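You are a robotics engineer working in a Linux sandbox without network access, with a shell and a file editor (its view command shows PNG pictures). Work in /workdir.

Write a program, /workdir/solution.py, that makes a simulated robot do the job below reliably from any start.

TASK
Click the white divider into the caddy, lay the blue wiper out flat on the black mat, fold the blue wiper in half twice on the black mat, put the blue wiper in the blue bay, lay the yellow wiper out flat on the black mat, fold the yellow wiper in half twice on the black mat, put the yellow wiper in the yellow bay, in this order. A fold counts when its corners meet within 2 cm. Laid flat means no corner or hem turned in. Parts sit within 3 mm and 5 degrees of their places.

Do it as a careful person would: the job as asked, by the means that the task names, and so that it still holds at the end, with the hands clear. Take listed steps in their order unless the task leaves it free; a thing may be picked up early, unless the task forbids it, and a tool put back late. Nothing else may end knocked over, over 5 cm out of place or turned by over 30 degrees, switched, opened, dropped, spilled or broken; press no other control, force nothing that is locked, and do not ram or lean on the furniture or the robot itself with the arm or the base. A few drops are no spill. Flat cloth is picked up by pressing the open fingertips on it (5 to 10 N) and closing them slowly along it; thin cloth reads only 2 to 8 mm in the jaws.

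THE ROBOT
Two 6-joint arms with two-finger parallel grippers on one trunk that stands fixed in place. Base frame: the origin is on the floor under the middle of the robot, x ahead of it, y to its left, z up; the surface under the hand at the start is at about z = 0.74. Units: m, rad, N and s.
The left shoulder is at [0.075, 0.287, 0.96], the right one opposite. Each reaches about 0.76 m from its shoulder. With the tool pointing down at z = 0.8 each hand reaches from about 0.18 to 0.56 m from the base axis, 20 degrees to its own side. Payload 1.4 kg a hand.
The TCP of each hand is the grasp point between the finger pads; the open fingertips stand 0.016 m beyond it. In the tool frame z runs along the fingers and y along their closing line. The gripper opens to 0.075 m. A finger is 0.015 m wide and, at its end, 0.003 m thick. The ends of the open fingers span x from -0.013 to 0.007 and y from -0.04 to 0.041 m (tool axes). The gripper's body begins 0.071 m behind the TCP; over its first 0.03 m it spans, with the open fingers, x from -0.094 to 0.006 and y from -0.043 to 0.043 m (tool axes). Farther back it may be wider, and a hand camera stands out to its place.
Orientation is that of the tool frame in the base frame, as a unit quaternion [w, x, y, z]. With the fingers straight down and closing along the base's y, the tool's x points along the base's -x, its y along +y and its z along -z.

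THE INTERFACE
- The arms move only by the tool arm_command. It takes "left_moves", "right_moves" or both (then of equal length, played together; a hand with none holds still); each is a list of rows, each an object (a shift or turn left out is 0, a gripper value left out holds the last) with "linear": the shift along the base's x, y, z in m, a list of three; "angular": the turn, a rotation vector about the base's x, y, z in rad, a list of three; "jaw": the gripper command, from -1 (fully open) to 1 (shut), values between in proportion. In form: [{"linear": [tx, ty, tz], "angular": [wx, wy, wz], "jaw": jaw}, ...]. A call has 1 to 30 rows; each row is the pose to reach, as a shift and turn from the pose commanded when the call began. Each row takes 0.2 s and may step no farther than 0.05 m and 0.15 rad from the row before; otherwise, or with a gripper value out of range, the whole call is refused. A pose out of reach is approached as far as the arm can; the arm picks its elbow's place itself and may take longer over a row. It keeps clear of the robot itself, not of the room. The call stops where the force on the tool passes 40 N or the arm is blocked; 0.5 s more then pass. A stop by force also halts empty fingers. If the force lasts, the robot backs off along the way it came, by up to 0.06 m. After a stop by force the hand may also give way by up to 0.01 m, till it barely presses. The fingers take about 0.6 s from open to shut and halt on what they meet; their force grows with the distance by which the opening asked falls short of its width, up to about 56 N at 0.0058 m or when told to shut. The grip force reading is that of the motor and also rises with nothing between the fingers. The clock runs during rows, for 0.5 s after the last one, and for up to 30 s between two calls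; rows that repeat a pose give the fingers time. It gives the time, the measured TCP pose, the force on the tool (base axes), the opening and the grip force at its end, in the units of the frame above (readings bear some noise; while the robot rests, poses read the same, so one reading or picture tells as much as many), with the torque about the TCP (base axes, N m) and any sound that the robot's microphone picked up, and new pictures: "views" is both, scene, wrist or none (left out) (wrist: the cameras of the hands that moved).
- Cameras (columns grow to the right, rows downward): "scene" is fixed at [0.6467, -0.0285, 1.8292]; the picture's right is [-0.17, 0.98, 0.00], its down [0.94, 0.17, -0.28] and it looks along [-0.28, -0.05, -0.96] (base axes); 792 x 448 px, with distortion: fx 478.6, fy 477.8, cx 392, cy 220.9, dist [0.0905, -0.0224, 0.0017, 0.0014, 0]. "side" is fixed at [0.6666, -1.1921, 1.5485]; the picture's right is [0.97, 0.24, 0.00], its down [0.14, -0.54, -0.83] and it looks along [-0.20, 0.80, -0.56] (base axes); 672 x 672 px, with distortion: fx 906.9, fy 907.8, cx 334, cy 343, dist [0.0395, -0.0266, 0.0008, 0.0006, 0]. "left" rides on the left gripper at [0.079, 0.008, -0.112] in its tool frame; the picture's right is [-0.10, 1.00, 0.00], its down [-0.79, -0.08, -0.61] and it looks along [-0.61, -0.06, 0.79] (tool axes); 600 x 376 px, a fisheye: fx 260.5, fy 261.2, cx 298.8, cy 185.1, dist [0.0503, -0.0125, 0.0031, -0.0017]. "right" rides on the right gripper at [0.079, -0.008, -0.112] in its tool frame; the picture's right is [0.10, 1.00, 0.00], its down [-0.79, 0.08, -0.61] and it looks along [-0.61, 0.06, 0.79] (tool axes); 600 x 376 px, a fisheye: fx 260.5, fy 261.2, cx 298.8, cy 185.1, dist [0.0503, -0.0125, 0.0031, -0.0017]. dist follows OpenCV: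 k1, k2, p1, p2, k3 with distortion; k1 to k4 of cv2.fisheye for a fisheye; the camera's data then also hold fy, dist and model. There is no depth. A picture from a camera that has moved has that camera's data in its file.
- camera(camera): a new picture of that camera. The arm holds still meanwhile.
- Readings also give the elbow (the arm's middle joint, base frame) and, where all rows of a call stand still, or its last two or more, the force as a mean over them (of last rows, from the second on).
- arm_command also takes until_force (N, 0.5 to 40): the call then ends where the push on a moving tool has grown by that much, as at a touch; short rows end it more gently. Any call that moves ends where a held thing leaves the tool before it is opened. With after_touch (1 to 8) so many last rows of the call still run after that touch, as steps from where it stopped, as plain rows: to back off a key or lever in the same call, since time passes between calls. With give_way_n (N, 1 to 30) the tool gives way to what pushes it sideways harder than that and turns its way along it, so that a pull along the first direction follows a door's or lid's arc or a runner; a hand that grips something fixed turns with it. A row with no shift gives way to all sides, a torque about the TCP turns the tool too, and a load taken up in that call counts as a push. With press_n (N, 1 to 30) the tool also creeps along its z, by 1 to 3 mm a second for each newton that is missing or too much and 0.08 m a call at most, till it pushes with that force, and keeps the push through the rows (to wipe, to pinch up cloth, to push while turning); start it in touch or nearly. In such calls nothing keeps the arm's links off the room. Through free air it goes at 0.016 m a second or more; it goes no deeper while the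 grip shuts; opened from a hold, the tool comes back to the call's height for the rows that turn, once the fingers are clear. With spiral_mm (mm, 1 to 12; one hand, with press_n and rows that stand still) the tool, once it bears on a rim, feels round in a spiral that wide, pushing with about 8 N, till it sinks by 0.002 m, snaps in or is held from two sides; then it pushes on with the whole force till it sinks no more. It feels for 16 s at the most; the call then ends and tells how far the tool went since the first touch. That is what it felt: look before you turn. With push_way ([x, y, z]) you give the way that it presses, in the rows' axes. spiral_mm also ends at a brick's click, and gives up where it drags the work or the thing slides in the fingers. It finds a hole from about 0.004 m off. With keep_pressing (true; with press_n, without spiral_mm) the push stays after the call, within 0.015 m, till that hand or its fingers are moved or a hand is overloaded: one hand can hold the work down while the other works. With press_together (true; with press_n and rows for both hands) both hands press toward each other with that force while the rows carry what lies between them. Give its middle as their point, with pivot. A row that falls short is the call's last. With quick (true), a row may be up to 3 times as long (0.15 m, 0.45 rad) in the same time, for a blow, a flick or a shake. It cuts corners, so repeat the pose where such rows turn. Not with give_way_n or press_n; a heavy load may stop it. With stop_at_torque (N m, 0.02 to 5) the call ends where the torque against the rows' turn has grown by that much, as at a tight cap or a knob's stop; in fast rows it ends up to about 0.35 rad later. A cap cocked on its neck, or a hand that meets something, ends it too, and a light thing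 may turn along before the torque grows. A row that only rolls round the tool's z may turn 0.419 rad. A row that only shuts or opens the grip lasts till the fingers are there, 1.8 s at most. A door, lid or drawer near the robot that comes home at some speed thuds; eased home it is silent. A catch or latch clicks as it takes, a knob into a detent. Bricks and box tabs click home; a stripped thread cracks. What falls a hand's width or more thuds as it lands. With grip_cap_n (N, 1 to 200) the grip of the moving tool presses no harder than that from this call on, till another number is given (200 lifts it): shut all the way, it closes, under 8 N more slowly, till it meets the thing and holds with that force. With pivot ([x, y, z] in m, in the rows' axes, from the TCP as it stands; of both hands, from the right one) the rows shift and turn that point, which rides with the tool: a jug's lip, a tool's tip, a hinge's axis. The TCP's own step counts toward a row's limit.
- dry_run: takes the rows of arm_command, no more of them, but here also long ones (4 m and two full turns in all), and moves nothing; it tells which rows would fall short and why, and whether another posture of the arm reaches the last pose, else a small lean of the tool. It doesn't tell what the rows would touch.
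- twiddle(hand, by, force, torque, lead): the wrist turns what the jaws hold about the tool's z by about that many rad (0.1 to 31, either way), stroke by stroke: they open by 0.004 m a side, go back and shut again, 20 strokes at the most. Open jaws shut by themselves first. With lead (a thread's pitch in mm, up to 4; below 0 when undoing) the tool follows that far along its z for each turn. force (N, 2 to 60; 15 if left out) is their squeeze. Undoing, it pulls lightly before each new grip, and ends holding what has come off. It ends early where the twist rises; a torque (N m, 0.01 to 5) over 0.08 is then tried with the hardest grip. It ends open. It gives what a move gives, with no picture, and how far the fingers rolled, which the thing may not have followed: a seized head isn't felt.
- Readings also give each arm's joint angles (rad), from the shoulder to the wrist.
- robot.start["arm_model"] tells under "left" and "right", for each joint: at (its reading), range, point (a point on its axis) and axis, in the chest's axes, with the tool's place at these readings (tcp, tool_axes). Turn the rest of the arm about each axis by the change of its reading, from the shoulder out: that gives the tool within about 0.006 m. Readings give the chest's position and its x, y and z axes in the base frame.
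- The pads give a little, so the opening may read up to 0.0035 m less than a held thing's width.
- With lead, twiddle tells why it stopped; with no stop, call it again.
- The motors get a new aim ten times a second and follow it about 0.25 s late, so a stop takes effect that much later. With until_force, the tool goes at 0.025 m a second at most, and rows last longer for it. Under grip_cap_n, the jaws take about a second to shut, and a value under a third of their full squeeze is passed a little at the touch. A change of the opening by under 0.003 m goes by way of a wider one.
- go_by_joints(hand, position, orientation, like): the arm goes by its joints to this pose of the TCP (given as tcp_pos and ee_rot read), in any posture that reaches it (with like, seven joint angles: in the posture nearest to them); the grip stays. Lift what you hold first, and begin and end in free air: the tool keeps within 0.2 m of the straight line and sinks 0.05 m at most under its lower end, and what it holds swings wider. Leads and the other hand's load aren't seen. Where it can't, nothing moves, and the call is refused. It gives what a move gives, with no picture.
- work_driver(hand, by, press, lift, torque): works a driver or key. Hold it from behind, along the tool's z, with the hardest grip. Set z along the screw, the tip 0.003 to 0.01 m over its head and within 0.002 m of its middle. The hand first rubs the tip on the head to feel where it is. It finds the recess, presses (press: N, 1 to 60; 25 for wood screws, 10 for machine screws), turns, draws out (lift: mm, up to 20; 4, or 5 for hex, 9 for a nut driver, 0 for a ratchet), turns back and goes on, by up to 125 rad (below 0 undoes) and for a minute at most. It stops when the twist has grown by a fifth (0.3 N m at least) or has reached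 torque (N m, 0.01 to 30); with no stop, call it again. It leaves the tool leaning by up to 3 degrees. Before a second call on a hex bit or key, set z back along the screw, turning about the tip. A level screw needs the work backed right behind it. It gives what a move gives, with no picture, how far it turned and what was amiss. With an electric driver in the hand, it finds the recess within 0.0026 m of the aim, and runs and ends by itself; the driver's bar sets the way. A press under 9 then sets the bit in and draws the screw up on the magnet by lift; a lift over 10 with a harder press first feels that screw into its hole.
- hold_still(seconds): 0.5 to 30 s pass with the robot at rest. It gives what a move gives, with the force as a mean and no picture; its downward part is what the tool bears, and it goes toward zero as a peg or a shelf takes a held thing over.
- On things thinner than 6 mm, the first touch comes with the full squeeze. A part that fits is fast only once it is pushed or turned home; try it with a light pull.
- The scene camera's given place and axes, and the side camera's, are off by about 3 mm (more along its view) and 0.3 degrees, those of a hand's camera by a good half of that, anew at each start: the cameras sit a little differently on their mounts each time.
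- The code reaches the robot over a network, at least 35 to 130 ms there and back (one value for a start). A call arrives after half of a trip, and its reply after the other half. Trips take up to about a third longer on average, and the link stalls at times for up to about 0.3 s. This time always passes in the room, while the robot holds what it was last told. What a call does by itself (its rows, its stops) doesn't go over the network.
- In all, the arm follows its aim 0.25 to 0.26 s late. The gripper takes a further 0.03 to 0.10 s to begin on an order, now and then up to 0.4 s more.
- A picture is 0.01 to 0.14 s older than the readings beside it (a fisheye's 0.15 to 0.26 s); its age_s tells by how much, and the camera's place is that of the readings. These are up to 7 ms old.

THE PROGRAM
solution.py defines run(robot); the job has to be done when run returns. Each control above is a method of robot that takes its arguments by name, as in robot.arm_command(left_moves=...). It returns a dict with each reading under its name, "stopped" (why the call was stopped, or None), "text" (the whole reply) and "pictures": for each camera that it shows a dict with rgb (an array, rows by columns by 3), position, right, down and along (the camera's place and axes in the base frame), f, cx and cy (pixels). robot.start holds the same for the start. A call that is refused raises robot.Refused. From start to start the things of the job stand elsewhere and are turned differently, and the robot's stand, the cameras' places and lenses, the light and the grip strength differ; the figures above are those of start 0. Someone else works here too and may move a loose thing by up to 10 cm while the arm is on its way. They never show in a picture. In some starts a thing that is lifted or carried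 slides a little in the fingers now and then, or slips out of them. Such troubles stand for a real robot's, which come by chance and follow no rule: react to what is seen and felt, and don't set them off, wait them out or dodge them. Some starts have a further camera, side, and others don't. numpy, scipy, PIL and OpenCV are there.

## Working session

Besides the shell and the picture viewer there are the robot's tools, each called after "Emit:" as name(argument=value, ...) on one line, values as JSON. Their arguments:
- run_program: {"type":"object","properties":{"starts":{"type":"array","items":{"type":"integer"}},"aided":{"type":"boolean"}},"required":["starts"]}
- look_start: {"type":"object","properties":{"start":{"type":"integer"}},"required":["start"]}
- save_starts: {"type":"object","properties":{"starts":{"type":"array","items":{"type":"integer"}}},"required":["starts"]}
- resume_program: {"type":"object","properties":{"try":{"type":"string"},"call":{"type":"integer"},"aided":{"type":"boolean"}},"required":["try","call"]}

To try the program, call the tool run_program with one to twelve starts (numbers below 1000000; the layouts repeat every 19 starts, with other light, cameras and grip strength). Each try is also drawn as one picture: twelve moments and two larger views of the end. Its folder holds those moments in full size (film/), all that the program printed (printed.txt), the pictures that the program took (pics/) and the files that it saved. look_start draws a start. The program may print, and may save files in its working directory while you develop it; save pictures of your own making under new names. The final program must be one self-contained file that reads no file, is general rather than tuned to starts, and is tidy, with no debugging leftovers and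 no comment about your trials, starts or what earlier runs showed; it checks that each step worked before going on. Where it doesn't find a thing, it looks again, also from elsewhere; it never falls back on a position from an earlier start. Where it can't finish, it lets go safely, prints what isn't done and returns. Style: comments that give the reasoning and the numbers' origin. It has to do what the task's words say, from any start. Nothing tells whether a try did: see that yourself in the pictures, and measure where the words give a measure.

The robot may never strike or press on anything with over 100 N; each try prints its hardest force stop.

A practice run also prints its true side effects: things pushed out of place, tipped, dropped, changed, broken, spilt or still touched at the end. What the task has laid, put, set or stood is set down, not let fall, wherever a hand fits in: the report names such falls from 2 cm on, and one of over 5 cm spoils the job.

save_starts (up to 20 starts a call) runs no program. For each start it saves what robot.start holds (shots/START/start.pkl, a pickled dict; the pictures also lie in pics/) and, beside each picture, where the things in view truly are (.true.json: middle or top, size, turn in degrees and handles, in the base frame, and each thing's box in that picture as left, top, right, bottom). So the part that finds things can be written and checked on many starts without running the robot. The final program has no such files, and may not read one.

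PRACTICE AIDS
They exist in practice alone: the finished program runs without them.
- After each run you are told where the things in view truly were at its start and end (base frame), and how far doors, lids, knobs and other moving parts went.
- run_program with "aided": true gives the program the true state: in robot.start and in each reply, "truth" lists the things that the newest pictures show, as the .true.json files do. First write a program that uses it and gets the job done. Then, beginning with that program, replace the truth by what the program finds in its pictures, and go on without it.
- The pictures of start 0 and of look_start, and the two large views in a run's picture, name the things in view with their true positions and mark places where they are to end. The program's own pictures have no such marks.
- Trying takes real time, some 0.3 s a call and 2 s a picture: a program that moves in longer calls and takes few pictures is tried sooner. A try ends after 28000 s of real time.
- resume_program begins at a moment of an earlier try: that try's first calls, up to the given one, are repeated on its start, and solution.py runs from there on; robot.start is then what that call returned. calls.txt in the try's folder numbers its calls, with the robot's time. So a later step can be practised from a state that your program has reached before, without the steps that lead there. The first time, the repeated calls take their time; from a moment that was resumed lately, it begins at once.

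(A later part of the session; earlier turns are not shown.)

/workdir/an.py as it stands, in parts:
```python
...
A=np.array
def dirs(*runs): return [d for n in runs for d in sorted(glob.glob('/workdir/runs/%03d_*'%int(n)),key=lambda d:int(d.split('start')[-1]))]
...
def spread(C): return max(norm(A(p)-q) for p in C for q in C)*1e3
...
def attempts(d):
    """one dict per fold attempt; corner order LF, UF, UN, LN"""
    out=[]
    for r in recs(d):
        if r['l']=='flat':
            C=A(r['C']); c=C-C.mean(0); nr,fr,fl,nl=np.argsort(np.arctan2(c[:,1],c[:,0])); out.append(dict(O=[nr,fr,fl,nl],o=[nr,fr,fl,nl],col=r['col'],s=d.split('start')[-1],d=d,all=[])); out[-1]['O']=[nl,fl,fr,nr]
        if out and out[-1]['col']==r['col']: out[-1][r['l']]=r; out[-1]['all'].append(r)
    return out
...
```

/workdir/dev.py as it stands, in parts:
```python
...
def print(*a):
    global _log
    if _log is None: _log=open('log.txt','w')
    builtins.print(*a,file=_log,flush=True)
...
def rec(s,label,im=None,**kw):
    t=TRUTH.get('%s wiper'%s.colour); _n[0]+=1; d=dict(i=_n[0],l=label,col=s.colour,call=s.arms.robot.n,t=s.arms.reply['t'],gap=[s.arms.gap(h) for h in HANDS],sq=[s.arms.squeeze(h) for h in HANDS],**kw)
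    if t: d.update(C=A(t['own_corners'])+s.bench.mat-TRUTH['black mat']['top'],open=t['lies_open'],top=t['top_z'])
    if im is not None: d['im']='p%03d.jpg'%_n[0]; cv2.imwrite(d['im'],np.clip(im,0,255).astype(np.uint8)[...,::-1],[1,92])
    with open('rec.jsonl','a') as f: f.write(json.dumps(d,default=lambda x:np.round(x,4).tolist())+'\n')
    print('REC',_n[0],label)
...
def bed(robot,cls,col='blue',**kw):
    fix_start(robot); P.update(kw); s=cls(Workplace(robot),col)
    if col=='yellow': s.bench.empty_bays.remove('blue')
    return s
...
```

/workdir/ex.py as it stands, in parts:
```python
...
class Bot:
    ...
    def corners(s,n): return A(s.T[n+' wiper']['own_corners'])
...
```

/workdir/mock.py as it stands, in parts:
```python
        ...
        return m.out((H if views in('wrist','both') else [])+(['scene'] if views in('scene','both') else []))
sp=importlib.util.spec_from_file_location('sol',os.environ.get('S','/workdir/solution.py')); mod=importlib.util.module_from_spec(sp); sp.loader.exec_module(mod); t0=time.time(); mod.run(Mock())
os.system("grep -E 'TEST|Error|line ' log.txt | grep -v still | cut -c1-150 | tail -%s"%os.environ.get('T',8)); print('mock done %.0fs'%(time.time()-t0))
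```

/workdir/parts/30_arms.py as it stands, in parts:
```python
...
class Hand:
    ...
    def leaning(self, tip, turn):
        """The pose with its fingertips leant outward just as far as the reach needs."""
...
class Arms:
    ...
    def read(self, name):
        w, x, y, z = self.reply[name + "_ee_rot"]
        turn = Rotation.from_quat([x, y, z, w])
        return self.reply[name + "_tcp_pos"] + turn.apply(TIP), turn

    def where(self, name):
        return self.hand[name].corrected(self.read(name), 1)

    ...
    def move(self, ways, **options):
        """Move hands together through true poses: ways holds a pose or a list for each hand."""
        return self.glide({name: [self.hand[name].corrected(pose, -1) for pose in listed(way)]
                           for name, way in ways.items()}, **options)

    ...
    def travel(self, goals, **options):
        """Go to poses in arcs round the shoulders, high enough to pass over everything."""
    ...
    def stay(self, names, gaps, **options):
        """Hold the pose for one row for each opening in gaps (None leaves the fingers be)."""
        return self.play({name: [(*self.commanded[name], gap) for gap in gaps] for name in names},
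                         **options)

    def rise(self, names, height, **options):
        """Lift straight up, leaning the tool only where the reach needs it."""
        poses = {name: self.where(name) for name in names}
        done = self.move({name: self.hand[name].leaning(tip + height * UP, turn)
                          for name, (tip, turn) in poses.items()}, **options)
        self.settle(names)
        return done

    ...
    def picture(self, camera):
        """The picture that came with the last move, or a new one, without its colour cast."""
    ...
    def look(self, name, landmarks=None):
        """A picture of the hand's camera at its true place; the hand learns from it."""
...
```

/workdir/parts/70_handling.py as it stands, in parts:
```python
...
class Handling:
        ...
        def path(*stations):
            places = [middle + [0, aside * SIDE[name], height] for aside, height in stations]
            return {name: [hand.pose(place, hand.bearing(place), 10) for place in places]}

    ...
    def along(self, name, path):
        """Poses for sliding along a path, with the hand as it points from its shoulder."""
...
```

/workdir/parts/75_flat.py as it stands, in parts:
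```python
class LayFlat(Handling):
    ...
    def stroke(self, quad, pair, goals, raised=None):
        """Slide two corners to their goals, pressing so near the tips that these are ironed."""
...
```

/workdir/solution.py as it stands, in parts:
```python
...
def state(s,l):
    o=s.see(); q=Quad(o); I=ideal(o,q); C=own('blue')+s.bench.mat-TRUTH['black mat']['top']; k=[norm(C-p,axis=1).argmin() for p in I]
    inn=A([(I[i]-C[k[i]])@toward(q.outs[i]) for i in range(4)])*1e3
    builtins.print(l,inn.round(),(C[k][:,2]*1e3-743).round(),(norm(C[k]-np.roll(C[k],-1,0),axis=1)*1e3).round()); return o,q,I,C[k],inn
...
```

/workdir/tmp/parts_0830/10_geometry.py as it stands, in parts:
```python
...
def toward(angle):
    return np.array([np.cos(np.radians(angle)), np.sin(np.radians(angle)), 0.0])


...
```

```bash
cd /workdir; python3 an.py runs 290 . 300; grep -v '^TEST\|^REC\|look' runs/290*/log.txt | cut -c1-150
```

```text
09:06:37
#3 travel/glide t155(+11.2) | l [0.539, 0.1075, 0.8289] F[0.54, 0.0, 0.37] gap 4.1 g0
#4 travel/glide t157(+2.4) | l [0.5422, 0.1053, 0.8088] F[-4.86, 1.75, 0.01] gap 4.1 g0
#5 travel/glide t160(+2.5) | l [0.5413, 0.105, 0.7938] F[-1.54, 0.32, 0.53] gap 4.1 g0
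#6 glide t163(+3.8) | l [0.5294, 0.0917, 0.7616] F[-0.14, 0.16, 1.9] gap 4.1 g0
#7 stay t168(+4.7) | l [0.5285, 0.0917, 0.7594] F[2.15, 0.29, 9.06] gap 4.4 g0
#8 rise/glide t170(+1.6) | l [0.527, 0.0928, 0.7843] F[2.24, -0.81, -0.86] gap 4.2 g0
#9 overview/park/travel/glide t175(+5.6) | l [0.1093, 0.5719, 0.9473] F[0.31, 1.73, 0.21] gap 4.2 g0
#10 travel/glide t181(+5.8) | l [0.5436, 0.0964, 0.8303] F[0.4, -0.22, 0.73] gap 4.2 g0
#11 travel/glide t183(+2.4) | l [0.5463, 0.0989, 0.8086] F[-3.76, 1.54, 0.31] gap 4.2 g0
#12 travel/glide t186(+2.5) | l [0.5459, 0.0988, 0.7928] F[-3.93, 1.74, 0.26] gap 4.2 g0
#13 glide t190(+3.9) | l [0.5314, 0.0869, 0.7626] F[-3.68, 2.17, 0.94] gap 4.2 g0
#14 stay t194(+4.6) | l [0.5293, 0.0878, 0.7562] F[0.2, 2.43, 22.75] gap 4.5 g0
#15 rise/glide t196(+1.6) | l [0.5286, 0.086, 0.7705] F[-0.84, 0.54, -0.72] gap 4.4 g0
#16 overview/park/travel/glide t202(+5.9) | l [0.1088, 0.5703, 0.9455] F[0.21, 2.22, 0.57] gap 4.4 g0
```

View /workdir/tmp/a.png

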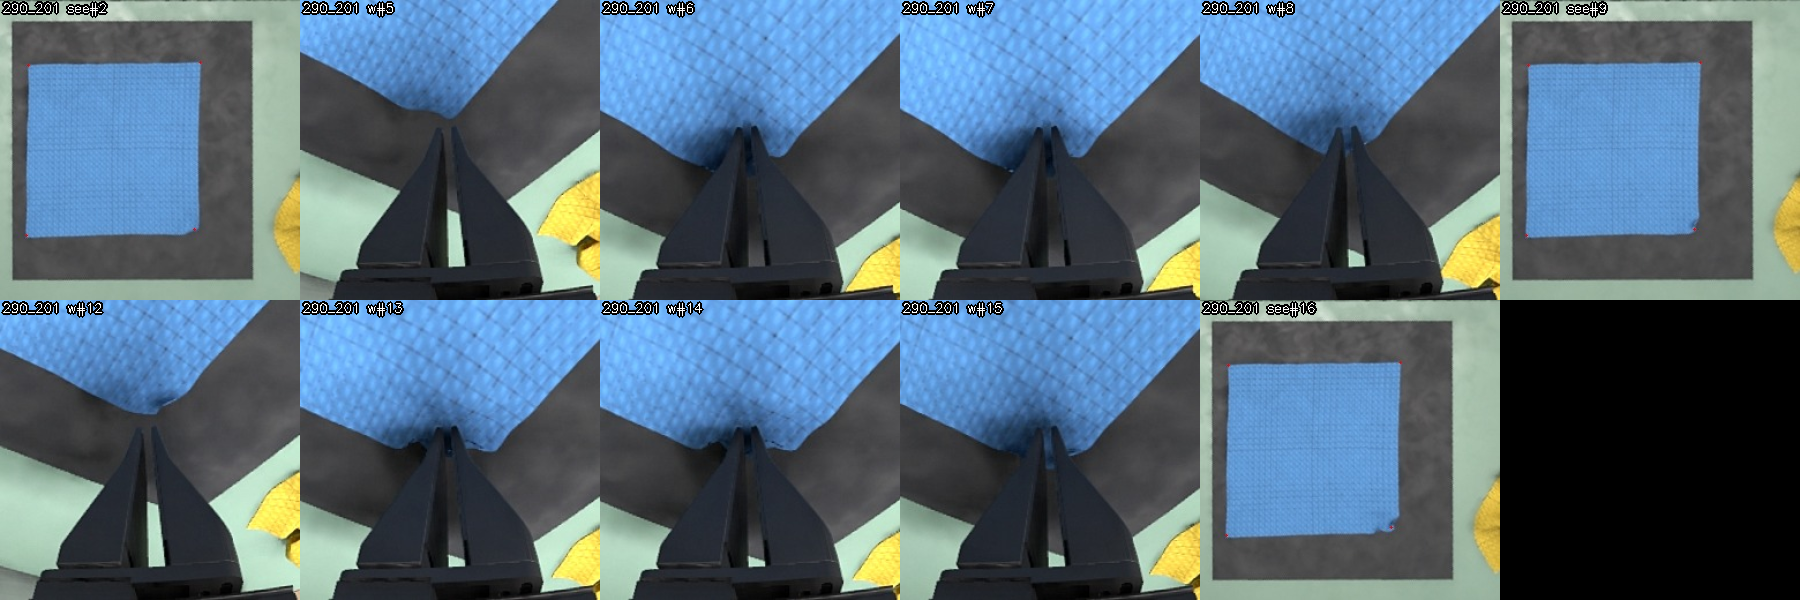

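```bash
cd /workdir; python3 - <<'E'
s=open('solution.py').read(); s=s[:s.index('@guard')]+'''
def iron(s,o,q,I,i,inset=0.010,dist=0.05,speed=0.04):
    a=s.arms; h,g=('left','right') if i>1 else ('right','left'); way=-toward(q.outs[i])
    tip=o.points[((o.points-I[i])@toward(q.outs[i])).argmax()]; spot=tip+inset*way; other=q.corners[i-2]-0.07*way
    W={h:s.along(h,[spot,spot+dist*way]),g:s.along(g,[other,other+(dist+0.01)*way])}
    a.travel({n:s.hand[n].leaning(w[0][0]+0.09*UP,w[0][1]) for n,w in W.items()},gap=0.005,views='wrist'); [a.look(n) for n in W]
    a.travel({n:s.hand[n].leaning(w[0][0]+0.06*UP,w[0][1]) for n,w in W.items()},gap=0.005,views='wrist'); [a.look(n) for n in W]
    a.move({h:(W[h][0][0]+0.018*UP,W[h][0][1]),g:(W[g][0][0]+0.008*UP,W[g][0][1])},speed=0.06)
    a.stay([g],[None]*6,press_n=5); rec(s,'w',a.picture(h)['rgb'][40:300,170:430]*1.3)
    sunk={n:(a.where(n)[0]-w[0][0])*UP for n,w in W.items()}
    a.move({n:(w[1][0]+sunk[n],w[1][1]) for n,w in W.items()},speed=speed,press_n=3,views='wrist'); rec(s,'w',a.picture(h)['rgb'][40:300,170:430]*1.3)
    a.rise(W,0.04,views='wrist'); rec(s,'w',a.picture(h)['rgb'][40:300,170:430]*1.3)
@guard
def run(robot):
    s=bed(robot,LayFlat); o,q,I,C,inn=state(s,'start'); i=inn.argmax()
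    s.stroke(q,[2,1],q.corners+[0.03,0.01,0])
    o,q,I,C,inn=state(s,'worse'); iron(s,o,q,I,i)
    o,q,I,C,inn=state(s,'ironed'); s.stroke(q,[2,1],q.corners+[0.03,0.02,0]); state(s,'back')
'''
open('solution.py','w').write(s)
E
```

```text
(no output)
```

Emit:
resume_program(try="278_start201", call=45, aided=true)

```text
start 201: the program ran to its end; ended at 208 s after 22 calls; force stops 0; side effects: none; picture: runs/291_start201/film.png
truly, at the start (base frame, m): white divider middle [0.37, -0.22, 0.771], turned 0.0 degrees; blue wiper middle [0.295, 0.321, 0.76], its own corners [[0.241, 0.409, 0.741], [0.261, 0.308, 0.741], [0.294, 0.225, 0.741], [0.361, 0.392, 0.743]], 31% lying open; black mat top [0.42, 0.01, 0.743], turned -90.0 degrees; blue bay top [0.306, -0.36, 0.744], turned -90.0 degrees; yellow wiper middle [0.557, 0.359, 0.758], its own corners [[0.553, 0.424, 0.742], [0.609, 0.351, 0.741], [0.625, 0.281, 0.741], [0.429, 0.354, 0.741]], 32% lying open; yellow bay top [0.494, -0.36, 0.744], turned -90.0 degrees; wiper caddy middle [0.4, -0.36, 0.758], turned -90.0 degrees
truly, at the end (base frame, m): white divider middle [0.4, -0.36, 0.775], turned -90.0 degrees; blue wiper middle [0.466, -0.008, 0.744], its own corners [[0.328, 0.142, 0.745], [0.319, -0.143, 0.744], [0.603, -0.159, 0.745], [0.608, 0.124, 0.744]], 100% lying open; black mat top [0.42, 0.01, 0.743], turned -90.0 degrees; blue bay top [0.306, -0.36, 0.744], turned -90.0 degrees; yellow wiper middle [0.557, 0.359, 0.758], its own corners [[0.553, 0.424, 0.742], [0.609, 0.351, 0.741], [0.625, 0.281, 0.741], [0.429, 0.354, 0.741]], 32% lying open; yellow bay top [0.494, -0.36, 0.744], turned -90.0 degrees; wiper caddy middle [0.4, -0.36, 0.758], turned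 -90.0 degrees
start [ 1.  3.  9. -1.] [1. 4. 1. 2.] [284. 281. 279. 286.]
worse [-0.  3. 15. -1.] [1. 3. 1. 2.] [284. 281. 276. 284.]
ironed [ 2.  2.  7. -2.] [1. 3. 1. 2.] [284. 283. 282. 286.]
back [ 0.  2. 11. -2.] [1. 2. 1. 2.] [284. 283. 281. 285.]
```

```bash
cd /workdir; python3 an.py runs 291 . 300; grep -v '^TEST\|^REC\|look' runs/291*/log.txt | cut -c1-190 | sed -n 7,14p
```

```text
09:08:33
#9 iron/travel/glide t173(+5.9) | l [0.5766, 0.1229, 0.85] F[2.52, -1.17, 0.09] gap 4.1 g0 | r [0.3541, -0.0935, 0.8482] F[-1.96, -1.39, -0.17] gap 4.8 g0
#10 iron/travel/glide t175(+2.5) | l [0.5789, 0.1238, 0.8247] F[-0.67, 0.16, 0.33] gap 4.1 g0 | r [0.3567, -0.0914, 0.8156] F[-1.22, -0.77, 0.57] gap 4.8 g0
#11 iron/glide t177(+1.7) | l [0.5798, 0.1243, 0.7801] F[-5.4, 2.1, 0.7] gap 4.1 g0 | r [0.3577, -0.0907, 0.7639] F[-0.6, -0.1, 1.5] gap 4.8 g0
#12 iron/stay t179(+1.8) | r [0.3574, -0.0907, 0.7607] F[-0.42, -0.7, 5.07] gap 4.8 g0
#14 iron/glide t182(+2.9) | l [0.5436, 0.0906, 0.7633] F[1.84, -0.88, 0.8] gap 4.1 g0 | r [0.3248, -0.1218, 0.761] F[2.75, 2.59, 6.2] gap 4.8 g0
#15 iron/rise/glide t183(+1.6) | l [0.5439, 0.0898, 0.801] F[-1.35, 1.04, -0.79] gap 4.1 g0 | r [0.3111, -0.1306, 0.798] F[0.36, 0.36, -1.19] gap 4.8 g0
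#16 overview/park/travel/glide t189(+5.6) | l [0.105, 0.5705, 0.947] F[0.26, 1.24, 0.13] gap 4.1 g0 | r [0.111, -0.5732, 0.9429] F[-0.4, 1.97, -0.71] gap 4.8 g0
#17 e/slide/touch/travel/glide t195(+5.8) | l [0.5369, 0.0773, 0.8336] F[-2.37, 1.08, 0.07] gap 4.1 g0 | r [0.5348, -0.1478, 0.8273] F[-4.1, -0.93, -0.05] gap 4.8 g0
```

View /workdir/tmp/a.png

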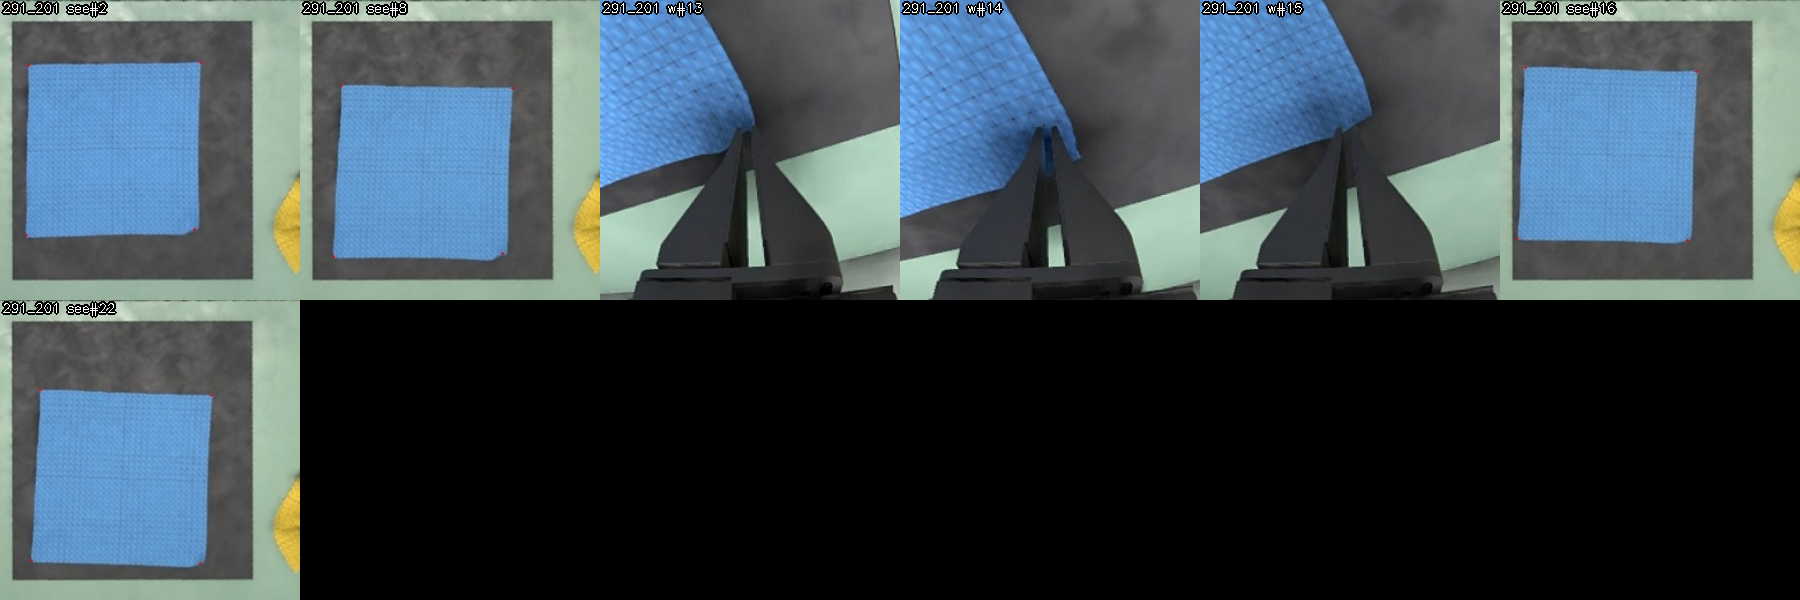

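```bash
cd /workdir; cat > tmp/st.py <<'E'
import sys; sys.path.insert(0,'/workdir')
import an,re,glob
from an import *
for d in dirs(*sys.argv[1:]):
    L=open(d+'/log.txt').read()
    for a in attempts(d):
        R=a['all']
        for k,r in enumerate(R[:-1]):
            if r['l']=='in':
                s=R[k+1]; b=A(s['bay']); hold=re.findall(r'TEST hold \[(.*)\]',L.split('REC %d in'%r['i'])[0])[-1].split(); sc=[x for x in R[:k] if x['l']=='scoop_r'][-1]
                tcp=lambda c:A(eval([m for j in range(4) for m in re.findall(r'^#%d .*\| r (\[.*?\])'%(c-j),L,re.M)][0]))
                print(d[-12:].replace('start',''),a['col'][0],'hold',I([float(x) for x in hold]),'gap %.1f %.1f'%(sc['gap'][1]*1e3,r['gap'][1]*1e3),'hand',I((tcp(r['call'])-b)*1e3),'| in y',I((A(r['C'])-b)[:,1]*1e3),'| end x',I((A(s['C'])-b)[:1,0]*1e3),'y',I((A(s['C'])-b)[:,1]*1e3),'z',I((A(s['C'])-b)[:,2]*1e3),'oh',s['oh'],'%d>%d'%(spread(a['fold2']['C']),spread(s['C'])))
E
python3 tmp/st.py 279 289; python3 an.py show 289 229,223b 'wall|stow' 280
```

```text
279_208 b hold  -1  26   8 gap 3.5 3.5 hand  -1 -50  38 | in y  61  65  71  64 | end x  73 y  61  64  71  65 z   1  10  10   2 oh 0 17>14
279_209 b hold   1  26  10 gap 3.5 3.4 hand  -3 -65  32 | in y  70  37  56  56 | end x  71 y  70  37  56  56 z   3   1  18   2 oh 0 33>37
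279_210 b hold  -3  26   5 gap 2.8 2.6 hand  -4 -50  42 | in y  79  83  88  80 | end x  50 y  79  82  88  80 z   1  10  14   3 oh 0 18>18
279_211 b hold   1  25   6 gap 2.6 2.5 hand  10 -49  43 | in y  75  71  83  74 | end x  49 y  75  71  83  75 z   1  10  11   3 oh 0 12>14
279_211 y hold  -4  25   8 gap 2.8 2.7 hand   0 -50  33 | in y  64  46  54  46 | end x  78 y  64  46  54  46 z   5  12  14   1 oh 0 23>20
279_212 b hold   9  24   9 gap 2.9 2.9 hand  -6 -68  33 | in y  69  39  63  60 | end x  77 y  69  39  63  60 z   1   1  10   4 oh 0 34>35
279_213 b hold   2  25   6 gap 3.5 3.6 hand  -8 -66  32 | in y  78  38  65  60 | end x  53 y  78  37  65  60 z   3   1   9   1 oh 0 55>56
279_214 b hold   3  25   6 gap 3.9 3.6 hand  -1 -70  29 | in y  65  71  72  70 | end x  62 y  65  71  72  70 z   3  10  12  15 oh 0 8>12
279_215 b hold   0  27   8 gap 8.8 8.7 hand  -4 -53  33 | in y  86  64  64  69 | end x  49 y  86  64  64  70 z   9  11  10  14 oh 0 33>35
279_216 b hold   2  28   6 gap 2.7 2.7 hand  -3 -56  40 | in y  68  65  76  69 | end x  70 y  68  66  76  69 z   1   7  16   2 oh 0 24>24
279_218 b hold   1  28  10 gap 3.3 3.3 hand  -5 -53  39 | in y  62  63  70  68 | end x  72 y  62  63  70  68 z   1   6   4   3 oh 0 15>9
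279_219 b hold   8  26  11 gap 2.9 2.9 hand   2 -53  37 | in y  79  54  81  57 | end x  42 y  80  54  81  57 z   1   3   1   1 oh 0 38>42
289_220 b hold   3  27   7 gap 5.6 5.4 hand  -7 -63  32 | in y  67  67  69  64 | end x  74 y  66  68  69  64 z  12  11   9   6 oh 0 13>11
289_220 y hold   2  27   7 gap 5.3 3.4 hand  -5 -62  36 | in y  70  73  70  68 | end x  70 y  70  73  70  68 z   3   8   9   2 oh 0 10>7
289_221 b hold   1  26   7 gap 4.0 3.7 hand   7 -53  37 | in y  63  63  61  57 | end x  78 y  61  63  61  57 z  10   9   4   2 oh 0 13>10
289_223 b hold   1  28   5 gap 6.1 3.5 hand  -2 -57  37 | in y  63  43  52  62 | end x  54 y  62  43  51  60 z  24   8  35  31 oh 0 32>29
289_224 b hold   1  28   6 gap 3.7 4.0 hand  -4 -55  35 | in y  68  70  72  68 | end x  69 y  66  70  72  68 z   9   8   4   2 oh 0 8>8
289_226 b hold  -2  26   7 gap 3.9 4.0 hand -12 -62  36 | in y  64  63  62  61 | end x  75 y  62  63  62  61 z  10   5   4   2 oh 0 12>11
289_227 b hold  -1  25   7 gap 3.4 3.4 hand  -2 -54  35 | in y  63  64  63  63 | end x  74 y  60  64  63  63 z  12   4   3   1 oh 0 9>12
289_228 b hold   1  24   5 gap 3.5 3.5 hand  -5 -59  34 | in y  60  62  60  40 | end x  74 y  57  61  60  40 z  21  18  16   7 oh 0 31>26
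289_229 b hold  -4  28  12 gap 2.7 2.2 hand  -3 -43  38 | in y  79  76  78  78 | end x  77 y  79  76  78  78 z   3   1  14   9 oh 0 13>15
289_230 b hold  -2  27   3 gap 5.5 5.4 hand   8 -39  39 | in y  74  74  75  70 | end x  65 y  72  74  75  71 z  16  13  11   4 oh 0 14>12
289_236 b hold   3  28   9 gap 3.7 3.2 hand  -9 -55  36 | in y  44  56  53  55 | end x  70 y  44  53  53  54 z   1   4   1   8 oh 0 32>37
09:09:06
```

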